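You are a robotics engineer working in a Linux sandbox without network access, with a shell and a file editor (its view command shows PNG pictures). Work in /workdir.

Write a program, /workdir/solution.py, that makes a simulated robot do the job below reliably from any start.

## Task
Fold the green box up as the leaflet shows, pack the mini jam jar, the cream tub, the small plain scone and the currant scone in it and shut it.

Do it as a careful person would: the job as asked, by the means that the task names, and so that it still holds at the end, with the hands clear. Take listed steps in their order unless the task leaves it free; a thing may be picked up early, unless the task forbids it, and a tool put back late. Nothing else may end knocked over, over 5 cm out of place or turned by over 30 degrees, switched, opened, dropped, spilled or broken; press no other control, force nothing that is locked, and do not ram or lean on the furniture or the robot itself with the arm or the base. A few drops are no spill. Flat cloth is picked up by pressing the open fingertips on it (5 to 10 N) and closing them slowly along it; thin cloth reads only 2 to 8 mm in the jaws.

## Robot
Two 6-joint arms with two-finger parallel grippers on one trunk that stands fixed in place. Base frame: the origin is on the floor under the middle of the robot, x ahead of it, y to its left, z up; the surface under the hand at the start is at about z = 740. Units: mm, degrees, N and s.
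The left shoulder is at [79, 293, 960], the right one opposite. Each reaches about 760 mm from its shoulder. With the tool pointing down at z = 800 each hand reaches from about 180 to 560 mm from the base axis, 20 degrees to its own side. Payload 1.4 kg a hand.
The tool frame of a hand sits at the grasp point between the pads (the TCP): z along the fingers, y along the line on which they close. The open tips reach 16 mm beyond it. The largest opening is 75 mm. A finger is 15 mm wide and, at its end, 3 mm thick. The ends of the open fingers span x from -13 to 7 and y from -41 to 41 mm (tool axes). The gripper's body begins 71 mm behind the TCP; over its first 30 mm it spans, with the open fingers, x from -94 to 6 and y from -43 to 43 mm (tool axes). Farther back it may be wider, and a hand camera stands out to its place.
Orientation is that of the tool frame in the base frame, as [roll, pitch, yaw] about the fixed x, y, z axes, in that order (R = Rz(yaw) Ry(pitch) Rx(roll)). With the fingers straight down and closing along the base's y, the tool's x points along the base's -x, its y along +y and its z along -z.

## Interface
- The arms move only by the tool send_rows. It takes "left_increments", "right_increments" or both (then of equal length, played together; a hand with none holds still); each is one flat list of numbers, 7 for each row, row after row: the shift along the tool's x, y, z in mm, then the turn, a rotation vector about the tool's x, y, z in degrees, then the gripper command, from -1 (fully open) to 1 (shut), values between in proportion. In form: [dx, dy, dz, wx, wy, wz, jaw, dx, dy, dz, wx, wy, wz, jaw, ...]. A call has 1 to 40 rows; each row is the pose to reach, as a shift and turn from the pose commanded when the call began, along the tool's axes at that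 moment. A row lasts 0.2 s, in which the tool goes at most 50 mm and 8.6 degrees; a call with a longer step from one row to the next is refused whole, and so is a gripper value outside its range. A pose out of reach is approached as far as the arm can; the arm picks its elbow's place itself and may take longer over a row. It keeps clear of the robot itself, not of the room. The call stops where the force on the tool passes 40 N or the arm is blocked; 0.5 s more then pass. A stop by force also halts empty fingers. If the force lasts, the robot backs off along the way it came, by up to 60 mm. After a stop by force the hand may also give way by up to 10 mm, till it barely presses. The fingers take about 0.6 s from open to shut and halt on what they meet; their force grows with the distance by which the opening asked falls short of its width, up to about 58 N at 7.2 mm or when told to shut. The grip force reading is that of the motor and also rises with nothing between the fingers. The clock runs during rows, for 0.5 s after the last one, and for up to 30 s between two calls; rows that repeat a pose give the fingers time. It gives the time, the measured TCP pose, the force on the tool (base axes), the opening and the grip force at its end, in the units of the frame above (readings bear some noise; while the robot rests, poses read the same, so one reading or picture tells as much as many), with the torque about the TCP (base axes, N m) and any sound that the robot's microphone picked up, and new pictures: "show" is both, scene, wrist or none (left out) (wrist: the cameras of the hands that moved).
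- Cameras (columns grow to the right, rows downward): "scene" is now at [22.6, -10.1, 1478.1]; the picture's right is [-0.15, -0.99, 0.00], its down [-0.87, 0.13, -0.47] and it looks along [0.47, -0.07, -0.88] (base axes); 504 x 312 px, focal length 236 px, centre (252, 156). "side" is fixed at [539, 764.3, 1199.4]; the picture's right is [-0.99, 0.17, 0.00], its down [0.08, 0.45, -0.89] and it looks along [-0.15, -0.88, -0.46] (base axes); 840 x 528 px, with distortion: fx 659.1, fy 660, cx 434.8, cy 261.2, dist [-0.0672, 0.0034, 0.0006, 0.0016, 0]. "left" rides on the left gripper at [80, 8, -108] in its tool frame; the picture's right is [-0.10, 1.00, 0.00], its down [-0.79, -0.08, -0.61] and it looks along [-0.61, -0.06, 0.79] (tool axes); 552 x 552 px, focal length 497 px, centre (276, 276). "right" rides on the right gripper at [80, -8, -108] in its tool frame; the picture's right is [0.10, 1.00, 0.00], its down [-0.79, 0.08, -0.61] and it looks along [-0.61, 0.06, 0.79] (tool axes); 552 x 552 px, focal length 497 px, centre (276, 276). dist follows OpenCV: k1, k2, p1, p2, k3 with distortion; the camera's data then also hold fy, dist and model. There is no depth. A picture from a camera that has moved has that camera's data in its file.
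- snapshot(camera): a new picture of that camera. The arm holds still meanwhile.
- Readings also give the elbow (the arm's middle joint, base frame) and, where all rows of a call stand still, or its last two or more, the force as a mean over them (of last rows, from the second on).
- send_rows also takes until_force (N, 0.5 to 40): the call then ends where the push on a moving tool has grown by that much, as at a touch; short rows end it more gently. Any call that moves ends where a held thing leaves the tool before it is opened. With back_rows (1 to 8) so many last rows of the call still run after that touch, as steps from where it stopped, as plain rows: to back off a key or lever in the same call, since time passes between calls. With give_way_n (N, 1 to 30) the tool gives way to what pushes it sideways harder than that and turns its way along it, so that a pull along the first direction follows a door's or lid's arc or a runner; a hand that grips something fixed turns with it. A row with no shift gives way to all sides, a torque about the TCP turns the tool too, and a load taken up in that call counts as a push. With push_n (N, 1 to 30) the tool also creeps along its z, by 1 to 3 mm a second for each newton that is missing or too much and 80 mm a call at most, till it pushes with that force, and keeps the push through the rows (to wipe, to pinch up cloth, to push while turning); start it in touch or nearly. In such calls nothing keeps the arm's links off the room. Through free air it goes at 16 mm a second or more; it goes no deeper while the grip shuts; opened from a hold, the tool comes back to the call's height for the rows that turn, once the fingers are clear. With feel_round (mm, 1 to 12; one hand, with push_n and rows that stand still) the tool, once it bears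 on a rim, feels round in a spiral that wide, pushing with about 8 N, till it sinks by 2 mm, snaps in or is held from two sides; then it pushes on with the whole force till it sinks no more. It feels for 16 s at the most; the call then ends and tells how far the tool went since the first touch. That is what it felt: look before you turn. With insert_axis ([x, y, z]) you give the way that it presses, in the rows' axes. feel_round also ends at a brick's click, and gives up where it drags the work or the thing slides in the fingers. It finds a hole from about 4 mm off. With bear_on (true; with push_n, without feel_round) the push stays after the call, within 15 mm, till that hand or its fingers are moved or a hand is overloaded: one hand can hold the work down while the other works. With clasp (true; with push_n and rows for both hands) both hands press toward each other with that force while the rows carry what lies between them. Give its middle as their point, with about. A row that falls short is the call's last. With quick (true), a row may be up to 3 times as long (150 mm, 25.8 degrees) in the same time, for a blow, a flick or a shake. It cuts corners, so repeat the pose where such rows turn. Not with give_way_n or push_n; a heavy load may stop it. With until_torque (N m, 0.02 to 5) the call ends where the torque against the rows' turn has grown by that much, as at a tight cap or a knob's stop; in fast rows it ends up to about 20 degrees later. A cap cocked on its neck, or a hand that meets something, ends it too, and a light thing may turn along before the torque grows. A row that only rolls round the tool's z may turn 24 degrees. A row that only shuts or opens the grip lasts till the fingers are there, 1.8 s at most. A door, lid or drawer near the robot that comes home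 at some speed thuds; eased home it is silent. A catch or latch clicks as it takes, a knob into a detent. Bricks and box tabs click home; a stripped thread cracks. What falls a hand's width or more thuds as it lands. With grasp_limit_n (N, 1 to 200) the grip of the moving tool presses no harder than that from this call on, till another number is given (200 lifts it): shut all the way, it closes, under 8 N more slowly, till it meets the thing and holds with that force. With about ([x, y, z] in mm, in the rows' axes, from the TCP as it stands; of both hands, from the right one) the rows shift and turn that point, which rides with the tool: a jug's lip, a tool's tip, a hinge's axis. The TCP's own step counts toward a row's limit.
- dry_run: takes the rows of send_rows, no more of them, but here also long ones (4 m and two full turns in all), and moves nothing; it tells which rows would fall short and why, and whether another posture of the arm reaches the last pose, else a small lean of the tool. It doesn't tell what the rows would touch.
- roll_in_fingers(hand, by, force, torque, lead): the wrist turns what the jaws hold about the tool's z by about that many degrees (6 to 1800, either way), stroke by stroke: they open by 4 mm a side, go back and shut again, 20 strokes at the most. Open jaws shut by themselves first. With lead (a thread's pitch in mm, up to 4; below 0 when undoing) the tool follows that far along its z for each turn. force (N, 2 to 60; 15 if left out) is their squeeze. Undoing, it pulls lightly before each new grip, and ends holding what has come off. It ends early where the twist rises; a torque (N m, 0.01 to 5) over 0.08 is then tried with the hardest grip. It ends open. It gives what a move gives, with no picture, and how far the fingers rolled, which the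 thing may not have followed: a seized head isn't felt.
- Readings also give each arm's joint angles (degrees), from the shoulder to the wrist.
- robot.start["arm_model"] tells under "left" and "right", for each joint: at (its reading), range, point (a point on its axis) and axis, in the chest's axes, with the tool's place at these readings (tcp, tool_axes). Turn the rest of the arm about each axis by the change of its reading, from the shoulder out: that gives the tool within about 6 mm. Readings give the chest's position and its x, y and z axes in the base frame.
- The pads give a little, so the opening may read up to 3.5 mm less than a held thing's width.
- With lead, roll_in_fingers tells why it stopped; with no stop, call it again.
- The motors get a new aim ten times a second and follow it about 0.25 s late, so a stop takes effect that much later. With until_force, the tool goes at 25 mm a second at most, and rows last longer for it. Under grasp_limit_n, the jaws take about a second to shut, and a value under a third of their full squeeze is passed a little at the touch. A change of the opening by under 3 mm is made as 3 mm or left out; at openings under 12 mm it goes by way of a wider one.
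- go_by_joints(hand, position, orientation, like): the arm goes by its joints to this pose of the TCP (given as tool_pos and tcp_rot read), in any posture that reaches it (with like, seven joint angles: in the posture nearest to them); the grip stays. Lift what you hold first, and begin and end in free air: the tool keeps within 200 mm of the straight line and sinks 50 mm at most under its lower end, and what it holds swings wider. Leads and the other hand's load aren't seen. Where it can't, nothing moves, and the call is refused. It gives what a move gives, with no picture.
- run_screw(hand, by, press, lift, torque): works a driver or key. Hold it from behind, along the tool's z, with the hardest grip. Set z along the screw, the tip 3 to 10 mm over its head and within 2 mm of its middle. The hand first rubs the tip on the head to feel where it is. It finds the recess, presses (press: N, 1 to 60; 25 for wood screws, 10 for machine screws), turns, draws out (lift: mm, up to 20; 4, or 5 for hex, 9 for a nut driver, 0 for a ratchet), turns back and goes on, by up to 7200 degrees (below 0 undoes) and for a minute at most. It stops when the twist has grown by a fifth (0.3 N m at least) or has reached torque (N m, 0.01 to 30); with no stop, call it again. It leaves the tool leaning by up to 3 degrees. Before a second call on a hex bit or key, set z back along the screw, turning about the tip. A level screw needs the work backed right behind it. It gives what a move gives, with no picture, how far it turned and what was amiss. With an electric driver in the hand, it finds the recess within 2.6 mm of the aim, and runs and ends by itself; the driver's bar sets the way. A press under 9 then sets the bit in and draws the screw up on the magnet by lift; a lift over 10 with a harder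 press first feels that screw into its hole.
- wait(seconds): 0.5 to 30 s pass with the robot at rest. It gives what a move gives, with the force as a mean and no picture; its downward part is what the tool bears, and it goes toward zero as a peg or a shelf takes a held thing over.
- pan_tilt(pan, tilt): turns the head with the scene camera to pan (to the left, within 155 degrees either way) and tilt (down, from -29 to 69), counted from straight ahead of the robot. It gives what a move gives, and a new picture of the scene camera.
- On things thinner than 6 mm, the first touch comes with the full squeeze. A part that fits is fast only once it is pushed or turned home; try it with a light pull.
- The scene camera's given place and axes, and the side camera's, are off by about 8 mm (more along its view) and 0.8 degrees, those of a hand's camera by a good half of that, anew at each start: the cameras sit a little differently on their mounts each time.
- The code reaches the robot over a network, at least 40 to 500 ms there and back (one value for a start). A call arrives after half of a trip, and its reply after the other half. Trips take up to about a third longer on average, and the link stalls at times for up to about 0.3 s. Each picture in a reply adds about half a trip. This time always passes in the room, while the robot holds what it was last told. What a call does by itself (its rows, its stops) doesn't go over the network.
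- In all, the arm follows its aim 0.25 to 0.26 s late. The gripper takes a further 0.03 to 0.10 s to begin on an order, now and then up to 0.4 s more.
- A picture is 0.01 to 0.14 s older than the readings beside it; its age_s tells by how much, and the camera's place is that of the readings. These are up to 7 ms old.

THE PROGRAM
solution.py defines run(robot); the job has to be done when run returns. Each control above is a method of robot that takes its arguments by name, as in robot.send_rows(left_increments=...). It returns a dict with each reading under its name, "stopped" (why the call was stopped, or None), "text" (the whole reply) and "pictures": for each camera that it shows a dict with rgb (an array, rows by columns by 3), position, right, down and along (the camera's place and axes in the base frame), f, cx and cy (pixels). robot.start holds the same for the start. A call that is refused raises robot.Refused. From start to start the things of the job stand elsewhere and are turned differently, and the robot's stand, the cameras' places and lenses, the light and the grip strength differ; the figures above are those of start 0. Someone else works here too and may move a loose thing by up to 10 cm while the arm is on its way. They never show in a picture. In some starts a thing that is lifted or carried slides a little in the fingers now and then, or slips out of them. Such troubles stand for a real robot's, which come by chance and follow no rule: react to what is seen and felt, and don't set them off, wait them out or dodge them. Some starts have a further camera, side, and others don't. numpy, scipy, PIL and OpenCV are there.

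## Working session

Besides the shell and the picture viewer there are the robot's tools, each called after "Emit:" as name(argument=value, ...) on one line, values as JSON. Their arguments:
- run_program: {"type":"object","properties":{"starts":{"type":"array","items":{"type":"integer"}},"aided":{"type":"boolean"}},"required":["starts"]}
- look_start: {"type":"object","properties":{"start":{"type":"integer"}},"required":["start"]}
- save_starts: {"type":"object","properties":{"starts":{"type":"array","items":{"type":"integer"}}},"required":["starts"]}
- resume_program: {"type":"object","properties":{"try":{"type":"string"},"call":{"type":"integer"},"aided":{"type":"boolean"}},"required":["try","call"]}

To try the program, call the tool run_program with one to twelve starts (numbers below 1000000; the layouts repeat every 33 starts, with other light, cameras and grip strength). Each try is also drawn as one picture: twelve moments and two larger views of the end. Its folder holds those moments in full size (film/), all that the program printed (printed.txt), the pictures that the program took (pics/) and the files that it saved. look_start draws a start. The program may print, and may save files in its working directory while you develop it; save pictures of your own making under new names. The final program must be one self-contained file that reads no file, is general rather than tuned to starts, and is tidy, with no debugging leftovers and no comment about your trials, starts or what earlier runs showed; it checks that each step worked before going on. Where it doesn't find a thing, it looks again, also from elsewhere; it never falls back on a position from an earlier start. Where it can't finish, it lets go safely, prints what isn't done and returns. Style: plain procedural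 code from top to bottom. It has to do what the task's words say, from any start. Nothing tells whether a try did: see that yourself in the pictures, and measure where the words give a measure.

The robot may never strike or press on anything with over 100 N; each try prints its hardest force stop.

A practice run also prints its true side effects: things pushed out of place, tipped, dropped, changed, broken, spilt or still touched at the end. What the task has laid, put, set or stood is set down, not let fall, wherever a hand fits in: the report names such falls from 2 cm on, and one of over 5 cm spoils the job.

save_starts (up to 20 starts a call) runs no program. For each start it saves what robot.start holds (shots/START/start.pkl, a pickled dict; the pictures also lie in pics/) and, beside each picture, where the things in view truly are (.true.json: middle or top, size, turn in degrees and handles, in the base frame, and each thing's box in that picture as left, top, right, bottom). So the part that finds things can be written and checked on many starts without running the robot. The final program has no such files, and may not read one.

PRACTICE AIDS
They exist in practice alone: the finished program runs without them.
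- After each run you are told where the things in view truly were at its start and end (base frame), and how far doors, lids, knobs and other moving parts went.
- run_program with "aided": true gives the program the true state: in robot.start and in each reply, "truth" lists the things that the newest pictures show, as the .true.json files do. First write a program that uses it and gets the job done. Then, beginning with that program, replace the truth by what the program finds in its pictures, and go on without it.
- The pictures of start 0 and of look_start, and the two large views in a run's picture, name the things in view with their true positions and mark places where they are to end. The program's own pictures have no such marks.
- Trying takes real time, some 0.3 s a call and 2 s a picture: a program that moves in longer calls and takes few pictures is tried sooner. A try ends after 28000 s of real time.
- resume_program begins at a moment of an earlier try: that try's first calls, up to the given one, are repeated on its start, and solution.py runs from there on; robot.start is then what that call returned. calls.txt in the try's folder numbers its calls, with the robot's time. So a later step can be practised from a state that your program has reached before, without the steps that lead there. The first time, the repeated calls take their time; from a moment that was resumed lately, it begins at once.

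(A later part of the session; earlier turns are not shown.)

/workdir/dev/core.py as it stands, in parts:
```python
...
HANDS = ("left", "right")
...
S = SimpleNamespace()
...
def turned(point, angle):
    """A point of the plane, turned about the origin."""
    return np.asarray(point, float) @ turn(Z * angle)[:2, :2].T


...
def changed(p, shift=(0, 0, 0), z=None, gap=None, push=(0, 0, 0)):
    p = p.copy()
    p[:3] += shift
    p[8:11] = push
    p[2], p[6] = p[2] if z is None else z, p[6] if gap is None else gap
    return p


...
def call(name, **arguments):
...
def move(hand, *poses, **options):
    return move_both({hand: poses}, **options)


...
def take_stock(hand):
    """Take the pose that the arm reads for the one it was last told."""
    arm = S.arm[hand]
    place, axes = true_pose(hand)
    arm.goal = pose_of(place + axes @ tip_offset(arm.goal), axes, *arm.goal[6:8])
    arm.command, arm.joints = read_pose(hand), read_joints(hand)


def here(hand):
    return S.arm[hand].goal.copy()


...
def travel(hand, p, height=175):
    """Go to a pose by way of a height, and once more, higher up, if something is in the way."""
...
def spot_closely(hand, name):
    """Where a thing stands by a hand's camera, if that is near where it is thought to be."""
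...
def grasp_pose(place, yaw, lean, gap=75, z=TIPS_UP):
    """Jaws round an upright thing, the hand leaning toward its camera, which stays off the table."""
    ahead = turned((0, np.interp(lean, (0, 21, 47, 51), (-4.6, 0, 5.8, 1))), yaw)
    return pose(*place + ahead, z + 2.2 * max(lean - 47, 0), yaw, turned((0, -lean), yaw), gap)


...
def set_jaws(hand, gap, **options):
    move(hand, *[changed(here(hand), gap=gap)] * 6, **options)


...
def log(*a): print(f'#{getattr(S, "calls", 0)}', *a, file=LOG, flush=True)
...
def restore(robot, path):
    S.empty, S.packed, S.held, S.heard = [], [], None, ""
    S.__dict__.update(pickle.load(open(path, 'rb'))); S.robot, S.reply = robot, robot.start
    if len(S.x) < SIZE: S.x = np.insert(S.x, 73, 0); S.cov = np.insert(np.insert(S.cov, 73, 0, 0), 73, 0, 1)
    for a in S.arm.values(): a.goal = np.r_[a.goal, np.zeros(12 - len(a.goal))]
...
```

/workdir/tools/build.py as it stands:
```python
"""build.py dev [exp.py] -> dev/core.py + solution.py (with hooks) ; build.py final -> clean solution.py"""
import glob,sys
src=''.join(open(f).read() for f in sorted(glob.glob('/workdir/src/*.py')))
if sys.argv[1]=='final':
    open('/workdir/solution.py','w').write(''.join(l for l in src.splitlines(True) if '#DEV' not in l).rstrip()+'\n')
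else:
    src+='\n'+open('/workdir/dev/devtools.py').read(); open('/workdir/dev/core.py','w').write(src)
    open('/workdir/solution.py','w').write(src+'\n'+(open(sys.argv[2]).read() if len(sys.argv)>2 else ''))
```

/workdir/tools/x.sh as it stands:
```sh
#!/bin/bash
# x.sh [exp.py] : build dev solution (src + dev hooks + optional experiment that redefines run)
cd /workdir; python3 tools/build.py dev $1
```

```bash
cd /workdir && cat dev/devtools.py | cut -c1-200; for f in exp/e2[2-5].py; do echo "== $f"; cat $f | cut -c1-200; done; sed -n 150,299p src/h_shut.py | grep -n "def run" -A60 | cut -c1-160
```

```text
# development hooks, appended to the build
import pickle, os
np.set_printoptions(suppress=True, linewidth=220, precision=1)
LOG = open('log.txt', 'a') if 'runs' in os.getcwd() else None
TRUTH = {}
SHOW = [False]
PEEK = [False]
def log(*a): print(f'#{getattr(S, "calls", 0)}', *a, file=LOG, flush=True)
def note_truth(r):
    extra = [k for k in r if not k.startswith(('left', 'right', 'chest', 'head')) and k not in ('clock', 'stopped', 'text', 'pictures', 'truth', 'taken', 'arm_model', 'stops so far')]
    if extra: log('EXTRA', {k: r[k] for k in extra})
    for l in r.get('text', '').split('\n'):
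        if any(w in l for w in ('sound', 'click', 'thud', 'heard', 'microphone')): log('TEXT', l[:200])
    if r.get('truth') and r.get('pictures'):
        TRUTH.clear(); TRUTH.update({t['name']: t for t in r['truth']})
def short(n): return ''.join(w[0] if w in ('left', 'right') else w[:2].capitalize() for w in n.replace(' wall', '').replace('lid wing', 'wing').replace(' flap', '').split())
def truth(tag=''):
    b = TRUTH.get('green box')
    log(tag, 'TRUTH', ' '.join(f"{short(n[10:])}={t['now']:.0f}" for n, t in sorted(TRUTH.items()) if 'now' in t and abs(t['now']) > 0.7), b and (-b['centre'][1], b['centre'][0], b['centre'][2], b['ya
def estimate(tag=''):
    log(tag, 'EST', ' '.join(f"{short(n)}={crease(n):.0f}" for n in sorted(CREASE) if abs(crease(n)) > 0.7), S.x[BOX])
def state(h, tag=''):
    log(tag, h[0], 'tip', to_box(tip(h)), 'err', tip(h) - here(h)[:3], 'F', TABLE_AXES @ S.reply[h + '_force'], 'gap', S.reply[h + '_finger_gap'], S.reply.get('sound', ''))
def show_fit(shot, pixels, met, change, prior):
    if not SHOW[0]: return
    log('fit', shot.camera, f'{met.sum()}/{len(met)}', change[:9])
    im = shot.rgb[..., ::-1].copy(); im[shot.hidden > 0] //= 2
    for p, m in zip(pixels, met): cv2.circle(im, (int(p[0]), int(p[1])), 1, (0, 255, 255) if m else (0, 0, 255), -1)
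    os.makedirs('fit', exist_ok=True); cv2.imwrite(f'fit/{S.calls:03d}_{shot.camera}.jpg', im)
def save(name):
    pickle.dump({k: v for k, v in S.__dict__.items() if k not in ('robot', 'reply')}, open(name + '.pkl', 'wb')); log('SAVED', name)
def restore(robot, path):
    S.empty, S.packed, S.held, S.heard = [], [], None, ""
    S.__dict__.update(pickle.load(open(path, 'rb'))); S.robot, S.reply = robot, robot.start
    if len(S.x) < SIZE: S.x = np.insert(S.x, 73, 0); S.cov = np.insert(np.insert(S.cov, 73, 0, 0), 73, 0, 1)
    for a in S.arm.values(): a.goal = np.r_[a.goal, np.zeros(12 - len(a.goal))]
def fold_state(**angles):
    x = S.x.copy()
    for k, v in angles.items():
        for n in CREASE:
            if n == k.replace('_', ' ') or n.endswith(' ' + k.replace('_', ' ')) and k not in ('front', 'back'): x[CREASE[n]] = v
    return x
_G = np.array([(a, b, 0) for a in np.arange(-240, 241, 5.) for b in np.arange(-127, 310, 5.)]); _K = panel_at(_G); _G, _K = np.r_[_G[_K >= 0], EDGE_POINT], np.r_[_K[_K >= 0], EDGE_PANEL]
def panel_cloud(x):
    R, t = panel_frames(x); return np.einsum('nij,nj->ni', R[_K], _G) + t[_K]
def spheres_at(h, p):
    j, m = joints_for(h, p); return body_spheres(h, j, p[6]), m
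def clear_panels(sp, x, skip=(), ignore=0, at=None):
    P = panel_cloud(x); k = np.array([not any(NAMES[i] == s for s in skip) for i in range(len(NAMES))])[_K]
    if ignore: sp = sp[np.linalg.norm(sp[:, :3] - at, axis=1) > ignore]
    d = np.linalg.norm(sp[:, None, :3] - P[k][None], axis=2) - sp[:, 3:] - 1.5; i = np.unravel_index(d.argmin(), d.shape)
    return round(d[i]), NAMES[_K[k][i[1]]]
def clear_arms(a, b): return round((np.linalg.norm(a[:, None, :3] - b[None, :, :3], axis=2) - a[:, None, 3] - b[None, :, 3]).min())
def offline(box=(0, 390, 0)):
    import types
    set_up(types.SimpleNamespace(start=pickle.load(open('/workdir/shots/2/start.pkl', 'rb')))); S.x[BOX] = box
def peek(tag='', cam='side'):
    seen = {}
    for c in cam.split('+'): call('snapshot', camera=c); seen.update(TRUTH)
    TRUTH.update(seen); truth(tag)

def note_move(plans):
    if LOG is None: return
    with open('moves.txt', 'a') as f:
        for h in plans:
            a = S.arm[h]; c = solve_joints(h, *a.command, a.joints)[0]
            print(SIDE[h], *np.r_[a.goal, a.joints, c, read_joints(h), a.way, S.reply[h + '_force']].round(3), file=f)
from scipy.spatial import ConvexHull
def _hull(v): return ConvexHull(np.array(v, float)).equations
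def _box(x, y, z): return _hull([(a, b, c) for a in x for b in y for c in z])
_FINGER = {'tip': _hull([(x, y, z) for z, xs, t in ((16, (-4, 7.5), 2.5), (-8, (-26, 7.5), 6.5)) for x in xs for y in (0, t)]),
           'finger': _hull([(x, y, z) for z, xs, t in ((-8, (-26, 7.5), 6.5), (-29, (-45, 7.5), 15)) for x in xs for y in (0, t)]),
           'root': _hull([(x, y, z) for z, xs, t in ((-29, (-45, 7.5), 15), (-50, (-93, 7.5), 23), (-66, (-93, 7.5), 23)) for x in xs for y in (0, t)])}
_BODY = {'plate': _box((-94, 7), (-43, 43), (-80, -66)), 'motor': _box((-70, -12), (-29, 29), (-200, -80)), 'strut': _box((-12, 75), (-12, 12), (-120, -104)), 'camera': _box((70, 104), (-24, 24), (-12
def grip_clear(p, x, skip=(), parts=None):
    "least distances of the gripper's parts to panels and table: list of (distance, part, panel)"
    place, axes = tool_pose(p); keep = ~np.isin(_K, [NAMES.index(s) for s in skip]); L = (panel_cloud(x)[keep] - place) @ axes; K = _K[keep]; out = []
    F = np.c_[L[:, 0], abs(L[:, 1]) - p[6] / 2, L[:, 2]]
    for group, Q in ((_FINGER, F), (_BODY, L)):
        for name, eq in group.items():
            d = (Q @ eq[:, :3].T + eq[:, 3]).max(1) - 1.5
            for k in np.unique(K[d < 30]): out.append((round(d[K == k].min()), name, short(NAMES[k])))
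    for name, v in (('root', [(-93, s * (p[6] / 2 + 23), -50) for s in (-1, 1)]), ('plate', [(a, b, -66) for a in (-94, 7) for b in (-43, 43)]), ('camera', [(a, b, c) for a in (70, 104) for b in (-24,
        out.append((round((place + np.array(v) @ axes.T)[:, 2].min()), name, 'table'))
    return sorted(out)
def platform_clear(sp):
    sp = sp[:-7]; d = np.c_[np.maximum(sp[:, 1] - np.where(sp[:, 2] > 60, 160, 140), 0), np.maximum(sp[:, 2] - 125, 0)]
    return round((np.linalg.norm(d, axis=1) - sp[:, 3]).min())
def report(h, p, x, tag='', other=None, under=6):
    sp, m = spheres_at(h, p); seen = {}
    for d, part, panel in grip_clear(p, x):
        if d < under: seen.setdefault((part, panel), d)
    print(tag, f'j{m:.0f} pl{platform_clear(sp)}', '' if other is None else f'arm{clear_arms(sp, other)}', ' '.join(f'{a}/{b}:{d}' for (a, b), d in seen.items()))

def cheat(h=None, off=(0, 0)):
    "set the estimate from the truth"
    peek('cheat', 'side+scene'); b = TRUTH['green box']; rock = b['tilt']
    S.x[BOX] = (-b['centre'][1] + off[0], b['centre'][0] - 61.5 * (1 - cos(rock)) + off[1], b['yaw'] + 90); S.x[CREASE['floor']] = rock
    for n, t in TRUTH.items():
        k = n[10:].replace(' wall top', ' top').replace(' wall', '').replace('lid wing', 'wing').replace(' flap', '').replace('lid tuck', 'tuck')
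        if 'now' in t and k in CREASE: S.x[CREASE[k]] = t['now']
        elif 'now' in t: log('UNKNOWN', n)

def true_name(n): return n[10:].replace(' wall top', ' top').replace(' wall', '').replace('lid wing', 'wing').replace(' flap', '').replace('lid tuck', 'tuck')
def compare(tag=''):
    "estimate against the truth of the newest picture"
    b = TRUTH.get('green box'); out = []; T = {true_name(n): t['now'] for n, t in TRUTH.items() if 'now' in t and n.startswith('green box')}
    if b: T['floor'] = b['tilt']; out.append(f"d{S.x[BOX] - (-b['centre'][1], b['centre'][0] - 61.5 * (1 - cos(b['tilt'])), b['yaw'] + 90)}")
    out += [f"{short(n)}={crease(n):.0f}" + (f"/{T[n]:.0f}" if n in T and abs(T[n] - crease(n)) > 1.5 else '' if n in T else '?') for n in NAMES if abs(crease(n)) > 1.5 or abs(T.get(n, 0)) > 1.5]
    log('CMP', tag, S.x[BOX], *out)
_KEPT = {}
def keep_truth(merge=False):
    if merge: TRUTH.update({k: v for k, v in _KEPT.items() if k not in TRUTH})
    _KEPT.clear(); _KEPT.update(TRUTH)
def peek(tag='', cam='scene'):
    if 'truth' not in S.robot.start or not PEEK[0]: return
    seen = {}
    for c in cam.split('+'): call('snapshot', camera=c); seen.update(TRUTH)
    TRUTH.update(seen); truth(tag)

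def note_room(h, p):
    sp = spheres_at(h, p)[0]; a = platform_clear(sp); b = clear_arms(sp, spheres_at(OTHER[h], S.arm[OTHER[h]].goal)[0])
    if a < 12 or b < 10: log('TIGHT', h, 'platform', a, 'arms', b, p[:7])

def note_failure():
    import traceback
    log('FAILED', traceback.format_exc().splitlines()[-1], [f'{f.name}:{f.lineno}' for f in traceback.extract_tb(__import__('sys').exc_info()[2])]); save('failed')
_BEND = {}
def note_bend(h, p, miss):
    b = np.linalg.norm(miss[3:6]) / 0.3
    if b > 3 and b > _BEND.get(S.calls, 0) + 4: _BEND[S.calls] = b; log('BEND', h, round(b), p[:6])
def where():
    import traceback
    return '/'.join([f.name for f in traceback.extract_stack() if f.name not in ('where', 'move', 'move_both', 'note_study', 'study', 'inspect', 'glance')][-2:])

def truth_now():
    b = TRUTH.get('green box'); T = {true_name(n): t['now'] for n, t in TRUTH.items() if 'now' in t and n.startswith('green box')}
    if b: T['floor'] = b['tilt']; T['BOX'] = (-b['centre'][1], b['centre'][0] - 61.5 * (1 - cos(b['tilt'])), b['yaw'] + 90)
    return T
def note_study(shots, scans):
    if LOG is None: return
    os.makedirs('study', exist_ok=True)
    light = [dict(camera=s.camera, png=cv2.imencode('.png', s.rgb)[1], hidden=cv2.imencode('.png', s.hidden)[1], f=s.f, centre=s.centre, given=s.given, joints=s.joints) for s in shots]
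    pickle.dump(dict(x=S.x, cov=S.cov, arm=S.arm, shots=light, scans=scans, truth=truth_now(), where=where(), packed=S.packed), open(f'study/{S.calls:03d}.pkl', 'wb'))
def load_study(path):
    global robot_mask
    d = pickle.load(open(path, 'rb')); S.x, S.cov, S.arm, S.packed = d['x'], d['cov'], d['arm'], d['packed']; shots = []
    for l in d['shots']:
        shot = SimpleNamespace(camera=l['camera'], rgb=cv2.imdecode(l['png'], -1), hidden=cv2.imdecode(l['hidden'], -1), f=l['f'], centre=l['centre'], given=l['given'], joints=l['joints'])
        aim_camera(shot); add_colours(shot); shots.append(shot)
    return d, shots
== exp/e22.py
ASK, LIMIT = 41, 3
def rd(hand): return f"{S.reply[hand+'_finger_gap']}/{S.reply[hand+'_grasp_force']}"
def grip(hand, name, p):
    move(hand, p, step=12)
    set_jaws(hand, ASK, grasp_limit_n=LIMIT)
    OUT[:] = [rd(hand)]
    return True
OUT = []
def run(robot):
    restore(robot, '/workdir/runs/107_start683/cal.pkl')
    for h in HANDS: take_stock(h)
    S.arm['left'].goal[6] = 75
    for h in HANDS: jump(h, rest_pose(h))
    find_things(THINGS)
    spots = {'first scone': [(-250, 400), (-330, 600)], 'second scone': [(-400, 380), (-420, 560)]}
    for k in range(36):
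        name = list(spots)[k % 2]
        place = np.array(spots[name][k // 2 % 2], float)
        got = pick(name, ['left'], (22, 44)[k // 4 % 2:][:1]) or pick(name, ['left'], (47,))
        hand, lean = got
        p = grasp_pose(place, best_grasp(name, place, [hand], [lean])[2], lean)
        q = here(hand)
        for r in (changed(q, z=66), changed(p, z=66), changed(q, z=66), changed(p, z=66), changed(p, z=24), changed(p, z=11)):
            ok = move(hand, changed(r, gap=ASK), step=22 if r[2] > 30 else 10, spin=5, again=False); OUT.append(rd(hand) + ('' if ok else 'STOP'))
            if S.reply[hand+'_finger_gap'] < 43 and S.reply[hand+'_grasp_force'] < 1: break
        log('RES', name[0], ' '.join(OUT))
        set_jaws(hand, 59, grasp_limit_n=200); move(hand, eased(hand, changed(here(hand), z=66)), step=20)
        S.things[name] = place
== exp/e23.py
def run(robot):
    restore(robot, '/workdir/runs/117_start689/lock_sides.pkl')
    for h in HANDS: take_stock(h)
    for h in HANDS: S.arm[h].goal[6] = 75
    move('left', changed(here('left'), z=200))
    for h in HANDS: jump(h, rest_pose(h))
    S.things['first scone'] = np.array([-519., 638])
    global spot_things
    plain = spot_things
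    def spot_things(shot, kind, places, least, likely=(), shyness=0.8):
        fit, clutter = thing_scores(shot, kind, places)
        for p in plain(shot, kind, places, 0.1, likely, 0.3):
            k = np.linalg.norm(places - p, axis=2) < 6
            log('CAND', shot.camera, p, round(fit[k].max(), 2), round(clutter[k].mean(), 2))
        return plain(shot, kind, places, least, likely, shyness)
    find_things(['first scone'])
    log('RES', S.things)
    for leans in (BACK_LEANS, FRONT_LEANS, (5, 14, 32, 42)): log('BEST', best_grasp('first scone', S.things['first scone'], HANDS, leans))
== exp/e24.py
def run(robot):
    r = robot.start
    for k in range(6):
        print(k, r["clock"], [(r[h + "_finger_gap"], r[h + "_grasp_force"]) for h in HANDS])
        r = robot.wait(seconds=0.5)
== exp/e25.py
def run(robot):
    restore(robot, '/workdir/runs/124_start2212/folded.pkl')
    for h in HANDS: take_stock(h)
    for h in HANDS: S.arm[h].goal[6] = 75
    for h in HANDS: jump(h, rest_pose(h))
    hand, name, yaw, lean = 'left', 'second scone', 9, 44
    slot = (-42, 24)
    S.things[name] = place = np.array([-393.5, 662.])
    p = grasp_pose(place, yaw, lean)
    travel(hand, viewpoint(hand, np.r_[S.things[name], 30], 150, yaw, sight=(-45, 0, 124)))
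    travel(hand, changed(p, z=58), 100)
    take(hand)
    move(hand, p, step=12)
    take(hand); state(hand, 'down')
    set_jaws(hand, 41.5, grasp_limit_n=3)
    state(hand, f"closed {S.reply[hand + '_grasp_force']}")
    take(hand)
    bring(hand, changed(p, z=LIFTED), step=12)
    side = np.sign(to_box(tip(hand))[0])
    beside, edge, over, p = (grasp_pose(place, 0, lean, z=z) for place, z in (
        ((side * 225, -25), 66), ((side * 160, -25), 98), ((slot[0], min(slot[1], -5)), 98),
        (slot, TIPS_UP + CARD + 1)))
    over[4] = p[4] = -8 * np.round(slot[0] / 45)
    carry(hand, name, on_box(beside))
    F = lambda t: (state(hand, f"{t} {S.reply[hand + '_grasp_force']}"))
    F('beside')
    beside, edge, over, p = map(on_box, (beside, edge, over, p))
    bring(hand, edge, over); F('over')
    bring(hand, changed(p, z=58), changed(p, 12 * Z), step=12); F('low')
    bring(hand, changed(p, -Z), step=4); F('put'); take(hand)
    set_jaws(hand, 59, grasp_limit_n=200); F('open'); take(hand)
    move(hand, eased(hand, changed(here(hand), z=max(here(hand)[2], 60))), step=20); F('up'); take(hand)
    move(hand, changed(over, gap=here(hand)[6]), changed(beside, z=140), step=25); F('out')
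    print(open('log.txt').read())
135:def run(robot):
136-    set_up(robot)
137-    steps = {"laid out": get_ready, "folded": fold_box, "packed": pack, "shut": shut}
138-    try:
139-        for name, step in list(steps.items()):
140-            step()
141-            del steps[name]
142-            save(name.replace(" ", "_"))  #DEV
143-    except (Failed, robot.Refused) as trouble:
144-        print(f"Not done: the box is not {', '.join(steps)}. Reason: {trouble}.")
145-        note_failure()  #DEV
146-        for hand in HANDS:
147-            try:
148-                withdraw(hand)
149-            except (Failed, robot.Refused):
150-                print(f"The {hand} hand could not get clear.")
```

```bash
cd /workdir && cat > exp/e28.py <<'E'
def run(robot):
    r = robot.start
    print(r["text"][:900])
    r = robot.wait(seconds=0.5)
    print(r["clock"], r["left_finger_gap"], r["left_grasp_force"], r["left_force"])
E
tools/x.sh exp/e28.py
```

```text
(no output)
```

Emit:
resume_program(try="139_start2241", call=371)

```text
start 2241: the program ran to its end; ended at 770 s after 1 calls; force stops 0; side effects: none; picture: runs/140_start2241/film.png
truly, at the start (base frame, mm): green box middle [410.0, 76.0, 741.0], turned -123.0 degrees; mini jam jar middle [512.0, -274.0, 761.0], turned 15.0 degrees; green box inside top [413.0, 73.0, 743.0], turned -123.0 degrees; cream tub middle [630.0, -213.0, 757.0], turned -10.0 degrees; small plain scone middle [700.0, 181.0, 758.0], turned -36.0 degrees; currant scone middle [569.0, 355.0, 758.0], turned 56.0 degrees; green box right inner wall middle [297.0, -100.0, 741.0], turned to 0.0 degrees (shut 90.0, open 0.0); green box right wall top middle [316.0, -70.0, 741.0], turned to 0.0 degrees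 (shut 90.0, open 0.0); green box right outer wall middle [336.0, -39.0, 741.0], turned to 0.0 degrees (shut 90.0, open 0.0); green box right back ear middle [419.0, -82.0, 741.0], turned to 0.0 degrees (shut 90.0, open 0.0); green box front wall middle [330.0, 127.0, 741.0], turned to 0.0 degrees (shut 90.0, open 0.0); green box right front ear middle [262.0, 19.0, 741.0], turned to -0.0 degrees (shut 90.0, open 0.0); green box left front ear middle [400.0, 233.0, 741.0], turned to -0.0 degrees (shut 90.0, open 0.0); green box right lid wing middle [505.0, -124.0, 741.0], turned to 0.0 degrees (shut 90.0, open 0.0); green box left outer wall middle [483.0, 190.0, 741.0], turned to 0.0 degrees (shut 90.0, open 0.0); green box back wall middle [489.0, 24.0, 741.0], turned to -0.0 degrees (shut 90.0, open 0.0)
truly, at the end (base frame, mm): green box middle [400.0, 8.0, 741.0], turned -89.0 degrees; mini jam jar middle [423.0, -11.0, 764.0], turned 13.0 degrees; green box inside top [404.0, 8.0, 743.0], turned -89.0 degrees; cream tub middle [419.0, 50.0, 760.0], turned -15.0 degrees; small plain scone middle [380.0, -33.0, 761.0], turned -26.0 degrees; currant scone middle [569.0, 355.0, 758.0], turned 56.0 degrees; gingerbread chimney middle [499.0, 437.0, 784.0], turned -90.0 degrees; gingerbread roof panel middle [549.0, 520.0, 798.0], turned -90.0 degrees; pointed fir biscuit middle [449.0, 472.0, 791.0], turned -90.0 degrees; doorway gable middle [599.0, 520.0, 815.0], turned -90.0 degrees; slotted biscuit stand middle [499.0, 520.0, 751.0], turned -90.0 degrees; striped candy cane middle [399.0, 434.0, 786.0], turned -90.0 degrees; gingerbread side wall middle [499.0, 551.0, 784.0], turned -90.0 degrees; flat-topped fir biscuit middle [449.0, 568.0, 785.0], turned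 -90.0 degrees; green box left lid wing middle [461.0, 126.0, 868.0], turned to 0.0 degrees (shut 90.0, open 0.0); green box left back ear middle [432.0, 109.0, 773.0], turned to 89.5 degrees (shut 90.0, open 0.0)
truly, parts that move: green box right inner wall turns from 90 (shut) to 0 (open) degrees: 0 at the start, -0.1 to 109.1 on the way, 98.5 at the end; green box right wall top turns from 90 (shut) to 0 (open) degrees: 0 at the start, 0 to 98.8 on the way, 80.8 at the end; green box right outer wall turns from 90 (shut) to 0 (open) degrees: 0 at the start, 0 to 90.4 on the way, 89.6 at the end; green box right back ear turns from 90 (shut) to 0 (open) degrees: 0 at the start, 0 to 172 on the way, 89.6 at the end; green box front wall turns from 90 (shut) to 0 (open) degrees: 0 at the start, 0 to 160.2 on the way, 89.2 at the end; green box right front ear turns from 90 (shut) to 0 (open) degrees: -0 at the start, -74.4 to 172 on the way, 89.5 at the end; green box left front ear turns from 90 (shut) to 0 (open) degrees: -0 at the start, -74.4 to 172 on the way, 89.5 at the end; green box right lid wing turns from 90 (shut) to 0 (open) degrees: 0 at the start, 0 to 0 on the way, 0 at the end
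clock: 769.2
left_tool_pos: [575.9, 349.5, 772.3]
left_tcp_rot: [-175.6, 28.4, -83.1]
left_force: [0.8, 0.7, 2.2]
left_moment: [-0.07, 0.07, -0.04]
left_finger_gap: 74.5
left_grasp_force: 0.0
left_joint angles: [-0.9, 65.4, 0.0, 51.3, 61.5, 118.6, 94.4]
left_elbow: [320.1, 304.1, 1069.8]
right_tool_pos: [280.8, -428.5, 1038.4]
right_tcp_rot: [-177.9, 32.5, 179.5]
right_force: [0.2, 0.9, -0.1]
right_moment: [0.02, 0.01, -0.01]
right_finger_gap: 72.5
right_grasp_force: 0.1
right_joint angles: [-35.9, -20.5, 0.0, 110.5, 61.4, 73.7, -30.6]
right_elbow: [1.0, -258.0, 1207.1]
left joints allow a turn about the tool's z of: [40.0, -20.0]
chest position: [0.1, -0.2, 960.0]
chest axes: [[1.0, 0.0, 0.0], [0.0, 1.0, 0.0], [0.0, 0.0, 1.0]]
head pan, tilt: [0.0, 58.0]
770.3 74.5 0.0 [0.2, 0.2, 1.3]
```

Emit:
resume_program(try="139_start2241", call=372)

```text
start 2241: the program ran to its end; ended at 776 s after 1 calls; force stops 0; side effects: tea fruit broken; tea fruit is still touched; picture: runs/141_start2241/film.png
truly, at the start (base frame, mm): green box middle [410.0, 76.0, 741.0], turned -123.0 degrees; mini jam jar middle [512.0, -274.0, 761.0], turned 15.0 degrees; green box inside top [413.0, 73.0, 743.0], turned -123.0 degrees; cream tub middle [630.0, -213.0, 757.0], turned -10.0 degrees; small plain scone middle [700.0, 181.0, 758.0], turned -36.0 degrees; currant scone middle [569.0, 355.0, 758.0], turned 56.0 degrees; green box right inner wall middle [297.0, -100.0, 741.0], turned to 0.0 degrees (shut 90.0, open 0.0); green box right wall top middle [316.0, -70.0, 741.0], turned to 0.0 degrees (shut 90.0, open 0.0); green box right outer wall middle [336.0, -39.0, 741.0], turned to 0.0 degrees (shut 90.0, open 0.0); green box right back ear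 middle [419.0, -82.0, 741.0], turned to 0.0 degrees (shut 90.0, open 0.0); green box front wall middle [330.0, 127.0, 741.0], turned to 0.0 degrees (shut 90.0, open 0.0); green box right front ear middle [262.0, 19.0, 741.0], turned to -0.0 degrees (shut 90.0, open 0.0); green box left front ear middle [400.0, 233.0, 741.0], turned to -0.0 degrees (shut 90.0, open 0.0); green box right lid wing middle [505.0, -124.0, 741.0], turned to 0.0 degrees (shut 90.0, open 0.0); green box left outer wall middle [483.0, 190.0, 741.0], turned to 0.0 degrees (shut 90.0, open 0.0); green box back wall middle [489.0, 24.0, 741.0], turned to -0.0 degrees (shut 90.0, open 0.0)
truly, at the end (base frame, mm): green box middle [400.0, 8.0, 741.0], turned -89.0 degrees; mini jam jar middle [423.0, -11.0, 764.0], turned 13.0 degrees; green box inside top [404.0, 8.0, 743.0], turned -89.0 degrees; cream tub middle [419.0, 50.0, 760.0], turned -15.0 degrees; small plain scone middle [380.0, -33.0, 761.0], turned -26.0 degrees; currant scone middle [570.0, 356.0, 758.0], turned 57.0 degrees; gingerbread chimney middle [499.0, 437.0, 784.0], turned -90.0 degrees; pointed fir biscuit middle [449.0, 472.0, 791.0], turned -90.0 degrees; gingerbread roof panel middle [549.0, 520.0, 798.0], turned -90.0 degrees; doorway gable middle [599.0, 520.0, 815.0], turned -90.0 degrees; slotted biscuit stand middle [499.0, 520.0, 751.0], turned -90.0 degrees; striped candy cane middle [399.0, 434.0, 786.0], turned -90.0 degrees; gingerbread side wall middle [499.0, 551.0, 784.0], turned -90.0 degrees; gingerbread fence middle [399.0, 518.0, 770.0], turned -90.0 degrees; flat-topped fir biscuit middle [449.0, 568.0, 785.0], turned -90.0 degrees; green box left lid wing middle [461.0, 126.0, 868.0], turned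 to 0.0 degrees (shut 90.0, open 0.0)
truly, parts that move: green box right inner wall turns from 90 (shut) to 0 (open) degrees: 0 at the start, 0 to 0 on the way, 0 at the end; green box right wall top turns from 90 (shut) to 0 (open) degrees: 0 at the start, 0 to 0 on the way, 0 at the end; green box right outer wall turns from 90 (shut) to 0 (open) degrees: 0 at the start, 0 to 0 on the way, 0 at the end; green box right back ear turns from 90 (shut) to 0 (open) degrees: 0 at the start, 0 to 0 on the way, 0 at the end; green box front wall turns from 90 (shut) to 0 (open) degrees: 0 at the start, 0 to 0 on the way, 0 at the end; green box right front ear turns from 90 (shut) to 0 (open) degrees: -0 at the start, -0 to -0 on the way, -0 at the end; green box left front ear turns from 90 (shut) to 0 (open) degrees: -0 at the start, -0 to -0 on the way, -0 at the end; green box right lid wing turns from 90 (shut) to 0 (open) degrees: 0 at the start, 0 to 0 on the way, 0 at the end
clock: 774.4
left_tool_pos: [573.5, 349.8, 767.7]
left_tcp_rot: [-176.4, 28.5, -83.4]
left_force: [0.5, 0.6, 0.4]
left_mean force: [-1.99, 0.35, 0.79]
left_moment: [0.02, 0.02, 0.02]
left_finger_gap: 41.5
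left_grasp_force: 1.5
left_joint angles: [-0.9, 66.0, 0.0, 51.2, 61.7, 118.6, 94.5]
left_elbow: [321.1, 303.9, 1066.9]
right_tool_pos: [280.6, -428.5, 1038.7]
right_tcp_rot: [-177.9, 32.5, 179.5]
right_force: [0.5, 0.3, -0.2]
right_mean force: [0.1, 0.09, -0.01]
right_moment: [0.02, -0.01, 0.0]
right_finger_gap: 72.5
right_grasp_force: 0.0
right_joint angles: [-35.9, -20.5, 0.0, 110.5, 61.4, 73.7, -30.6]
right_elbow: [1.0, -257.9, 1207.2]
left joints allow a turn about the tool's z of: [30.0, -20.0]
chest position: [0.1, -0.2, 960.0]
chest axes: [[1.0, 0.0, 0.0], [0.0, 1.0, 0.0], [0.0, 0.0, 1.0]]
head pan, tilt: [0.0, 58.0]
stopped in row 6 (left hand): the held thing left the tool; the
775.5 41.4 1.4 [0.2, -1.1, -0.2]
```

```bash
cd /workdir && python3 - <<'E'
import glob,re,collections, numpy as np
rows=[];puts=[]
for d in sorted(glob.glob('runs/1[1-3]*_start*')):
    if int(d[5:8])<120: continue
    try: L=open(d+'/log.txt').read().split('\n')
    except Exception as e: continue
    stops={int(re.match(r'#(\d+)',l)[1]) for l in L if 'STOP grip/set_jaws' in l}
    for l in L:
        m=re.match(r'#(\d+) (closed|put) (\w+) scone ([\d.]+) .*F \[(.*?)\] gap ([\d.]+)',l)
        if m: (rows if m[2]=='closed' else puts).append((float(m[6]),float(m[4]),int(m[1])-1 in stops,m[3]=='first'))
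for R in (np.array(rows),np.array(puts)):
    print(len(R))
    for lo in np.arange(38,46,0.5):
        k=(R[:,0]>=lo)&(R[:,0]<lo+0.5)
        if k.any(): print(lo,k.sum(),'stops',int(R[k,2].sum()),'force',np.percentile(R[k,1],[0,10,50,90,100]).round(1))
E
grep -h "feel" runs/1[23]*/log.txt | cut -c1-60 | tr '\n' ';'
```

```text
193
40.0 4 stops 4 force [4.5 4.7 5.2 5.3 5.4]
40.5 5 stops 5 force [2.9 3.  3.4 3.5 3.5]
41.0 12 stops 12 force [1.5 2.9 3.7 4.3 4.5]
41.5 50 stops 7 force [2.1 2.5 3.  3.5 3.9]
42.0 76 stops 0 force [2.  2.6 3.1 3.4 3.6]
42.5 10 stops 0 force [2.  2.  2.4 2.8 2.9]
43.0 22 stops 0 force [1.5 1.9 2.2 2.9 2.9]
43.5 14 stops 0 force [1.8 1.8 2.1 2.4 2.5]
192
38.5 1 stops 0 force [6.1 6.1 6.1 6.1 6.1]
40.0 5 stops 0 force [4.7 4.7 4.8 5.7 5.9]
40.5 5 stops 0 force [3.  3.1 3.5 3.8 4. ]
41.0 13 stops 0 force [1.9 3.  3.8 4.3 4.4]
41.5 58 stops 0 force [ 1.9  2.4  3.   3.3 12.7]
42.0 65 stops 0 force [2.3 2.5 3.  3.4 3.7]
42.5 10 stops 0 force [1.7 1.9 2.3 2.9 3. ]
43.0 21 stops 0 force [1.4 1.8 2.2 2.5 2.9]
43.5 12 stops 0 force [1.5 1.9 2.1 2.4 2.5]
#387 feel 45.0 0.9;#461 feel 42.6 1.0;#83 feel 39.8 0.0;#84 feel 39.8 0.0;#85 feel 35.7 0.0;#38 feel 43.5 0.2;#326 feel 43.8 0.0;#329 feel 39.8 0.1;#330 feel 39.8 0.1;#331 feel 35.8 0.1;
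```

```bash
cd /workdir && cat > exp/e28.py <<'E'
def run(robot):
    def rd(r): return f"{r['clock']:.1f}:{r['left_finger_gap']}/{r['left_grasp_force']}" + ("STOP" if r["stopped"] else "")
    def jaw(gap, n, **k): return robot.send_rows(left_increments=[0, 0, 0, 0, 0, 0, 1 - gap / 37.5] * n, **k)
    out = []
    for k in range(12):
        line = [rd(robot.send_rows(left_increments=[0.01, 0, 0, 0, 0, 0, 1 - 41.5 / 37.5], grasp_limit_n=3))]
        for _ in range(5):
            line.append(rd(robot.wait(seconds=0.5)))
        line.append(rd(jaw(75, 2, grasp_limit_n=200)))
        print(*line)
E
tools/x.sh exp/e28.py
```

```text
(no output)
```

Emit:
resume_program(try="139_start2241", call=371)

```text
start 2241: the program ran to its end; ended at 886 s after 84 calls; force stops 0; side effects: tea fruit broken; picture: runs/142_start2241/film.png
truly, at the start (base frame, mm): green box middle [410.0, 76.0, 741.0], turned -123.0 degrees; mini jam jar middle [512.0, -274.0, 761.0], turned 15.0 degrees; green box inside top [413.0, 73.0, 743.0], turned -123.0 degrees; cream tub middle [630.0, -213.0, 757.0], turned -10.0 degrees; small plain scone middle [700.0, 181.0, 758.0], turned -36.0 degrees; currant scone middle [569.0, 355.0, 758.0], turned 56.0 degrees; green box right inner wall middle [297.0, -100.0, 741.0], turned to 0.0 degrees (shut 90.0, open 0.0); green box right wall top middle [316.0, -70.0, 741.0], turned to 0.0 degrees (shut 90.0, open 0.0); green box right outer wall middle [336.0, -39.0, 741.0], turned to 0.0 degrees (shut 90.0, open 0.0); green box right back ear middle [419.0, -82.0, 741.0], turned to 0.0 degrees (shut 90.0, open 0.0); green box front wall middle [330.0, 127.0, 741.0], turned to 0.0 degrees (shut 90.0, open 0.0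); green box right front ear middle [262.0, 19.0, 741.0], turned to -0.0 degrees (shut 90.0, open 0.0); green box left front ear middle [400.0, 233.0, 741.0], turned to -0.0 degrees (shut 90.0, open 0.0); green box right lid wing middle [505.0, -124.0, 741.0], turned to 0.0 degrees (shut 90.0, open 0.0); green box left outer wall middle [483.0, 190.0, 741.0], turned to 0.0 degrees (shut 90.0, open 0.0); green box back wall middle [489.0, 24.0, 741.0], turned to -0.0 degrees (shut 90.0, open 0.0)
truly, at the end (base frame, mm): green box middle [400.0, 8.0, 741.0], turned -89.0 degrees; mini jam jar middle [423.0, -11.0, 764.0], turned 13.0 degrees; green box inside top [404.0, 8.0, 743.0], turned -89.0 degrees; cream tub middle [419.0, 50.0, 760.0], turned -15.0 degrees; small plain scone middle [380.0, -33.0, 761.0], turned -26.0 degrees; currant scone middle [570.0, 356.0, 758.0], turned 59.0 degrees; gingerbread chimney middle [499.0, 437.0, 784.0], turned -90.0 degrees; pointed fir biscuit middle [449.0, 472.0, 791.0], turned -90.0 degrees; gingerbread roof panel middle [549.0, 520.0, 798.0], turned -90.0 degrees; doorway gable middle [599.0, 520.0, 815.0], turned -90.0 degrees; slotted biscuit stand middle [499.0, 520.0, 751.0], turned -90.0 degrees; striped candy cane middle [399.0, 434.0, 786.0], turned -90.0 degrees; gingerbread side wall middle [499.0, 551.0, 784.0], turned -90.0 degrees; gingerbread fence middle [399.0, 518.0, 770.0], turned -90.0 degrees; flat-topped fir biscuit middle [449.0, 568.0, 785.0], turned -90.0 degrees; green box left lid wing middle [461.0, 126.0, 868.0], turned to 0.0 degrees (shut 90.0, open 0.0)
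truly, parts that move: green box right inner wall turns from 90 (shut) to 0 (open) degrees: 0 at the start, 0 to 0 on the way, 0 at the end; green box right wall top turns from 90 (shut) to 0 (open) degrees: 0 at the start, 0 to 0 on the way, 0 at the end; green box right outer wall turns from 90 (shut) to 0 (open) degrees: 0 at the start, 0 to 0 on the way, 0 at the end; green box right back ear turns from 90 (shut) to 0 (open) degrees: 0 at the start, 0 to 0 on the way, 0 at the end; green box front wall turns from 90 (shut) to 0 (open) degrees: 0 at the start, 0 to 0 on the way, 0 at the end; green box right front ear turns from 90 (shut) to 0 (open) degrees: -0 at the start, -0 to -0 on the way, -0 at the end; green box left front ear turns from 90 (shut) to 0 (open) degrees: -0 at the start, -0 to -0 on the way, -0 at the end; green box right lid wing turns from 90 (shut) to 0 (open) degrees: 0 at the start, 0 to 0 on the way, 0 at the end
771.8:44.5/3.4 773.0:42.8/14.1 774.1:41.4/1.6 775.3:41.4/1.2 776.4:41.4/1.1 777.5:41.4/1.8 778.8:75.0/0.0
782.0:39.0/3.1STOP 783.1:41.5/1.9 784.2:41.5/1.7 785.4:41.5/1.4 786.5:41.5/1.5 787.6:41.5/1.7 788.9:75.0/0.1
791.5:42.6/1.9 792.6:41.9/0.6 793.8:41.2/0.5 794.9:41.2/0.9 796.0:41.2/1.4 797.2:41.2/1.0 798.4:75.0/0.1
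801.1:42.4/1.8 802.2:42.1/1.2 803.4:41.9/0.0 804.5:41.5/1.6 805.6:41.2/0.7 806.8:41.2/0.7 808.2:75.0/0.0
810.9:42.4/1.6 812.0:42.1/0.2 813.1:41.4/0.6 814.3:41.4/1.0 815.4:41.4/0.6 816.5:41.4/0.6 817.8:75.0/0.1
820.4:42.4/0.8 821.5:41.9/0.1 822.7:41.4/1.2 823.8:41.4/1.1 824.9:41.4/1.3 826.1:41.4/0.8 827.3:75.0/0.1
830.6:38.9/4.0STOP 831.8:41.4/1.9 832.9:41.2/0.9 834.0:41.2/1.3 835.1:41.2/1.6 836.3:41.2/1.4 837.5:75.0/0.0
840.1:42.3/1.5 841.3:42.0/0.9 842.4:41.7/0.0 843.5:41.9/1.0 844.6:41.9/0.9 845.8:41.9/0.3 847.0:74.8/0.0
850.1:40.9/0.8STOP 851.2:41.1/0.9 852.4:41.1/0.9 853.5:41.1/1.1 854.6:41.1/1.2 855.8:41.1/0.7 857.0:75.0/0.0
859.8:42.1/0.9 861.0:42.1/1.1 862.1:41.2/0.7 863.2:41.2/1.2 864.4:41.2/0.8 865.5:41.2/1.0 866.8:75.0/0.0
869.4:42.1/1.0 870.5:42.1/1.3 871.7:41.2/1.0 872.8:41.2/0.4 874.0:41.2/1.0 875.1:41.2/1.1 876.5:75.0/0.0
879.2:42.3/1.7 880.3:42.0/1.3 881.4:41.2/0.4 882.5:41.2/0.7 883.7:41.2/0.5 884.8:41.2/1.4 886.0:75.0/0.1
```

```bash
cd /workdir && cat > exp/e28.py <<'E'
def run(robot):
    def rd(r): print(f"{r['clock']:.1f}: {r['left_finger_gap']}/{r['left_grasp_force']}", r['left_tool_pos'], r['left_tcp_rot'], r['left_force'], r["stopped"] or "")
    def jaw(gap, n, **k): return robot.send_rows(left_increments=[0, 0, 0, 0, 0, 0, 1 - gap / 37.5] * n, **k)
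    rd(robot.start)
    rd(robot.wait(seconds=1.5))
    robot.snapshot(camera="left")
    rd(jaw(54, 2))
    robot.snapshot(camera="left")
    rd(robot.send_rows(left_increments=[0.01, 0, 0, 0, 0, 0, 1 - 41.5 / 37.5], grasp_limit_n=3))
    for _ in range(4):
        rd(robot.wait(seconds=0.5))
    robot.snapshot(camera="left")
    try: robot.snapshot(camera="side")
    except Exception as e: print(e)
E
tools/x.sh exp/e28.py
```

```text
(no output)
```

Emit:
resume_program(try="139_start2241", call=371)

```text
start 2241: the program ran to its end; ended at 779 s after 11 calls; force stops 0; side effects: tea fruit is still touched; picture: runs/143_start2241/film.png
truly, at the start (base frame, mm): green box middle [410.0, 76.0, 741.0], turned -123.0 degrees; mini jam jar middle [512.0, -274.0, 761.0], turned 15.0 degrees; green box inside top [413.0, 73.0, 743.0], turned -123.0 degrees; cream tub middle [630.0, -213.0, 757.0], turned -10.0 degrees; small plain scone middle [700.0, 181.0, 758.0], turned -36.0 degrees; currant scone middle [569.0, 355.0, 758.0], turned 56.0 degrees; green box right inner wall middle [297.0, -100.0, 741.0], turned to 0.0 degrees (shut 90.0, open 0.0); green box right wall top middle [316.0, -70.0, 741.0], turned to 0.0 degrees (shut 90.0, open 0.0); green box right outer wall middle [336.0, -39.0, 741.0], turned to 0.0 degrees (shut 90.0, open 0.0); green box right back ear middle [419.0, -82.0, 741.0], turned to 0.0 degrees (shut 90.0, open 0.0); green box front wall middle [330.0, 127.0, 741.0], turned to 0.0 degrees (shut 90.0, open 0.0); green box right front ear middle [262.0, 19.0, 741.0], turned to -0.0 degrees (shut 90.0, open 0.0); green box left front ear middle [400.0, 233.0, 741.0], turned to -0.0 degrees (shut 90.0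, open 0.0); green box right lid wing middle [505.0, -124.0, 741.0], turned to 0.0 degrees (shut 90.0, open 0.0); green box left outer wall middle [483.0, 190.0, 741.0], turned to 0.0 degrees (shut 90.0, open 0.0); green box back wall middle [489.0, 24.0, 741.0], turned to -0.0 degrees (shut 90.0, open 0.0)
truly, at the end (base frame, mm): green box middle [400.0, 8.0, 741.0], turned -89.0 degrees; mini jam jar middle [423.0, -11.0, 764.0], turned 13.0 degrees; green box inside top [404.0, 8.0, 743.0], turned -89.0 degrees; cream tub middle [419.0, 50.0, 760.0], turned -15.0 degrees; small plain scone middle [380.0, -33.0, 761.0], turned -26.0 degrees; currant scone middle [571.0, 356.0, 758.0], turned 56.0 degrees; gingerbread chimney middle [499.0, 437.0, 784.0], turned -90.0 degrees; pointed fir biscuit middle [449.0, 472.0, 791.0], turned -90.0 degrees; gingerbread roof panel middle [549.0, 520.0, 798.0], turned -90.0 degrees; doorway gable middle [599.0, 520.0, 815.0], turned -90.0 degrees; slotted biscuit stand middle [499.0, 520.0, 751.0], turned -90.0 degrees; striped candy cane middle [399.0, 434.0, 786.0], turned -90.0 degrees; gingerbread side wall middle [499.0, 551.0, 784.0], turned -90.0 degrees; gingerbread fence middle [399.0, 518.0, 770.0], turned -90.0 degrees; flat-topped fir biscuit middle [449.0, 568.0, 785.0], turned -90.0 degrees; green box left lid wing middle [461.0, 126.0, 868.0], turned to 0.0 degrees (shut 90.0, open 0.0)
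truly, parts that move: green box right inner wall turns from 90 (shut) to 0 (open) degrees: 0 at the start, 0 to 0 on the way, 0 at the end; green box right wall top turns from 90 (shut) to 0 (open) degrees: 0 at the start, 0 to 0 on the way, 0 at the end; green box right outer wall turns from 90 (shut) to 0 (open) degrees: 0 at the start, 0 to 0 on the way, 0 at the end; green box right back ear turns from 90 (shut) to 0 (open) degrees: 0 at the start, 0 to 0 on the way, 0 at the end; green box front wall turns from 90 (shut) to 0 (open) degrees: 0 at the start, 0 to 0 on the way, 0 at the end; green box right front ear turns from 90 (shut) to 0 (open) degrees: -0 at the start, -0 to -0 on the way, -0 at the end; green box left front ear turns from 90 (shut) to 0 (open) degrees: -0 at the start, -0 to -0 on the way, -0 at the end; green box right lid wing turns from 90 (shut) to 0 (open) degrees: 0 at the start, 0 to 0 on the way, 0 at the end
769.2: 74.5/0.0 [575.9, 349.5, 772.3] [-175.6, 28.4, -83.1] [0.8, 0.7, 2.2] 
771.3: 74.5/0.1 [575.7, 349.3, 772.3] [-175.6, 28.4, -83.2] [0.3, 1.0, 2.1] 
772.8: 53.5/0.1 [574.0, 349.1, 768.8] [-176.2, 28.4, -83.4] [-5.6, -0.1, 0.4] 
774.2: 44.1/6.5 [574.0, 349.1, 768.8] [-176.2, 28.5, -83.4] [-5.9, 0.9, -0.2] 
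775.4: 43.2/2.1 [574.0, 349.1, 768.8] [-176.2, 28.5, -83.4] [-5.1, 1.4, 1.7] 
776.5: 43.2/2.4 [574.0, 349.1, 768.8] [-176.2, 28.5, -83.4] [-4.7, 0.9, 1.3] 
777.6: 43.2/2.8 [574.1, 349.1, 768.8] [-176.2, 28.5, -83.4] [-5.0, 0.8, 2.1] 
778.8: 43.2/2.4 [574.1, 349.1, 768.8] [-176.2, 28.5, -83.4] [-4.3, 0.8, 1.1]
```

```bash
cd /workdir && cat > exp/e28.py <<'E'
def run(robot):
    def rd(r): return f"{r['clock'] % 100:.2f}:{r['left_finger_gap']}/{r['left_grasp_force']}" + ("STOP" if r["stopped"] else "")
    def jaw(gap, n, **k): return robot.send_rows(left_increments=[0, 0, 0, 0, 0, 0, 1 - gap / 37.5] * n, **k)
    r = robot.dry_run(left_increments=[0, 0, 0, 0, 0, 0, -1])
    print(list(r), r["text"][:200])
    out = [rd(robot.send_rows(left_increments=[0.01, 0, 0, 0, 0, 0, 1 - 41.5 / 37.5], grasp_limit_n=3))]
    for _ in range(14):
        out.append(rd(robot.snapshot(camera="scene")))
    print(*out)
E
tools/x.sh exp/e28.py
```

```text
(no output)
```

Emit:
resume_program(try="139_start2241", call=371)

```text
start 2241: the program crashed; ended at 772 s after 3 calls; force stops 0; side effects: tea fruit is still touched; picture: runs/144_start2241/film.png
truly, at the start (base frame, mm): green box middle [410.0, 76.0, 741.0], turned -123.0 degrees; mini jam jar middle [512.0, -274.0, 761.0], turned 15.0 degrees; green box inside top [413.0, 73.0, 743.0], turned -123.0 degrees; cream tub middle [630.0, -213.0, 757.0], turned -10.0 degrees; small plain scone middle [700.0, 181.0, 758.0], turned -36.0 degrees; currant scone middle [569.0, 355.0, 758.0], turned 56.0 degrees; green box right inner wall middle [297.0, -100.0, 741.0], turned to 0.0 degrees (shut 90.0, open 0.0); green box right wall top middle [316.0, -70.0, 741.0], turned to 0.0 degrees (shut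 90.0, open 0.0); green box right outer wall middle [336.0, -39.0, 741.0], turned to 0.0 degrees (shut 90.0, open 0.0); green box right back ear middle [419.0, -82.0, 741.0], turned to 0.0 degrees (shut 90.0, open 0.0); green box front wall middle [330.0, 127.0, 741.0], turned to 0.0 degrees (shut 90.0, open 0.0); green box right front ear middle [262.0, 19.0, 741.0], turned to -0.0 degrees (shut 90.0, open 0.0); green box left front ear middle [400.0, 233.0, 741.0], turned to -0.0 degrees (shut 90.0, open 0.0); green box right lid wing middle [505.0, -124.0, 741.0], turned to 0.0 degrees (shut 90.0, open 0.0); green box left outer wall middle [483.0, 190.0, 741.0], turned to 0.0 degrees (shut 90.0, open 0.0); green box back wall middle [489.0, 24.0, 741.0], turned to -0.0 degrees (shut 90.0, open 0.0)
truly, at the end (base frame, mm): green box middle [400.0, 8.0, 741.0], turned -89.0 degrees; mini jam jar middle [423.0, -11.0, 764.0], turned 13.0 degrees; green box inside top [404.0, 8.0, 743.0], turned -89.0 degrees; cream tub middle [419.0, 50.0, 760.0], turned -15.0 degrees; small plain scone middle [380.0, -33.0, 761.0], turned -26.0 degrees; currant scone middle [572.0, 356.0, 758.0], turned 57.0 degrees; gingerbread chimney middle [499.0, 437.0, 784.0], turned -90.0 degrees; pointed fir biscuit middle [449.0, 472.0, 791.0], turned -90.0 degrees; gingerbread roof panel middle [549.0, 520.0, 798.0], turned -90.0 degrees; doorway gable middle [599.0, 520.0, 815.0], turned -90.0 degrees; slotted biscuit stand middle [499.0, 520.0, 751.0], turned -90.0 degrees; striped candy cane middle [399.0, 434.0, 786.0], turned -90.0 degrees; gingerbread side wall middle [499.0, 551.0, 784.0], turned -90.0 degrees; gingerbread fence middle [399.0, 518.0, 770.0], turned -90.0 degrees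; flat-topped fir biscuit middle [449.0, 568.0, 785.0], turned -90.0 degrees; green box left lid wing middle [461.0, 126.0, 868.0], turned to 0.0 degrees (shut 90.0, open 0.0)
truly, parts that move: green box right inner wall turns from 90 (shut) to 0 (open) degrees: 0 at the start, 0 to 0 on the way, 0 at the end; green box right wall top turns from 90 (shut) to 0 (open) degrees: 0 at the start, 0 to 0 on the way, 0 at the end; green box right outer wall turns from 90 (shut) to 0 (open) degrees: 0 at the start, 0 to 0 on the way, 0 at the end; green box right back ear turns from 90 (shut) to 0 (open) degrees: 0 at the start, 0 to 0 on the way, 0 at the end; green box front wall turns from 90 (shut) to 0 (open) degrees: 0 at the start, 0 to 0 on the way, 0 at the end; green box right front ear turns from 90 (shut) to 0 (open) degrees: -0 at the start, -0 to -0 on the way, -0 at the end; green box left front ear turns from 90 (shut) to 0 (open) degrees: -0 at the start, -0 to -0 on the way, -0 at the end; green box right lid wing turns from 90 (shut) to 0 (open) degrees: 0 at the start, 0 to 0 on the way, 0 at the end
['stopped', 'text', 'every row is in reach', 'pictures'] every row is in reach
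Traceback (most recent call last):
  File "solution.py", line 2485, in run
    out.append(rd(robot.snapshot(camera="scene")))
               ~~^^^^^^^^^^^^^^^^^^^^^^^^^^^^^^^^
  File "solution.py", line 2479, in rd
    def rd(r): return f"{r['clock'] % 100:.2f}:{r['left_finger_gap']}/{r['left_grasp_force']}" + ("STOP" if r["stopped"] else "")
                         ~^^^^^^^^^
KeyError: 'clock'
```

```bash
cd /workdir && cat > exp/e28.py <<'E'
def run(robot):
    restore(robot, '/workdir/runs/139_start2241/packed3.pkl')
    for h in HANDS: take_stock(h)
    S.arm['left'].goal[6] = 75
    def rd(r): return f"{r['left_finger_gap']}/{r['left_grasp_force']}" + ("STOP" if r["stopped"] else "")
    rng = np.random.default_rng(0)
    hand, name = 'left', 'second scone'
    S.things[name] = np.array([-352.6, 563.])
    for yaw in (50, 60, 70, 80, 110, 103, 90, 96, 96, 96, 85, 75, 65, 55, 100, 106):
        move(hand, changed(here(hand), z=70))
        travel(hand, grasp_pose(S.things[name], yaw, 28, z=62), 62)
        place = spot_closely(hand, name)
        if place is not None: S.things[name] = place
        off = turned((rng.choice([-2.5, 2.5]), 0), yaw)
        p = grasp_pose(S.things[name] + off, yaw, 28)
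        move(hand, p, step=12)
        out = [rd(call('send_rows', left_increments=[0.01, 0, 0, 0, 0, 0, 1 - 41.5 / 37.5], grasp_limit_n=3))]
        if S.reply['stopped']: take_stock(hand)
        for _ in range(3): out.append(rd(call('wait', seconds=0.5)))
        print(yaw, S.things[name].round(1), off.round(1), *out)
        set_jaws(hand, 75, grasp_limit_n=200)
E
tools/x.sh exp/e28.py
```

```text
(no output)
```

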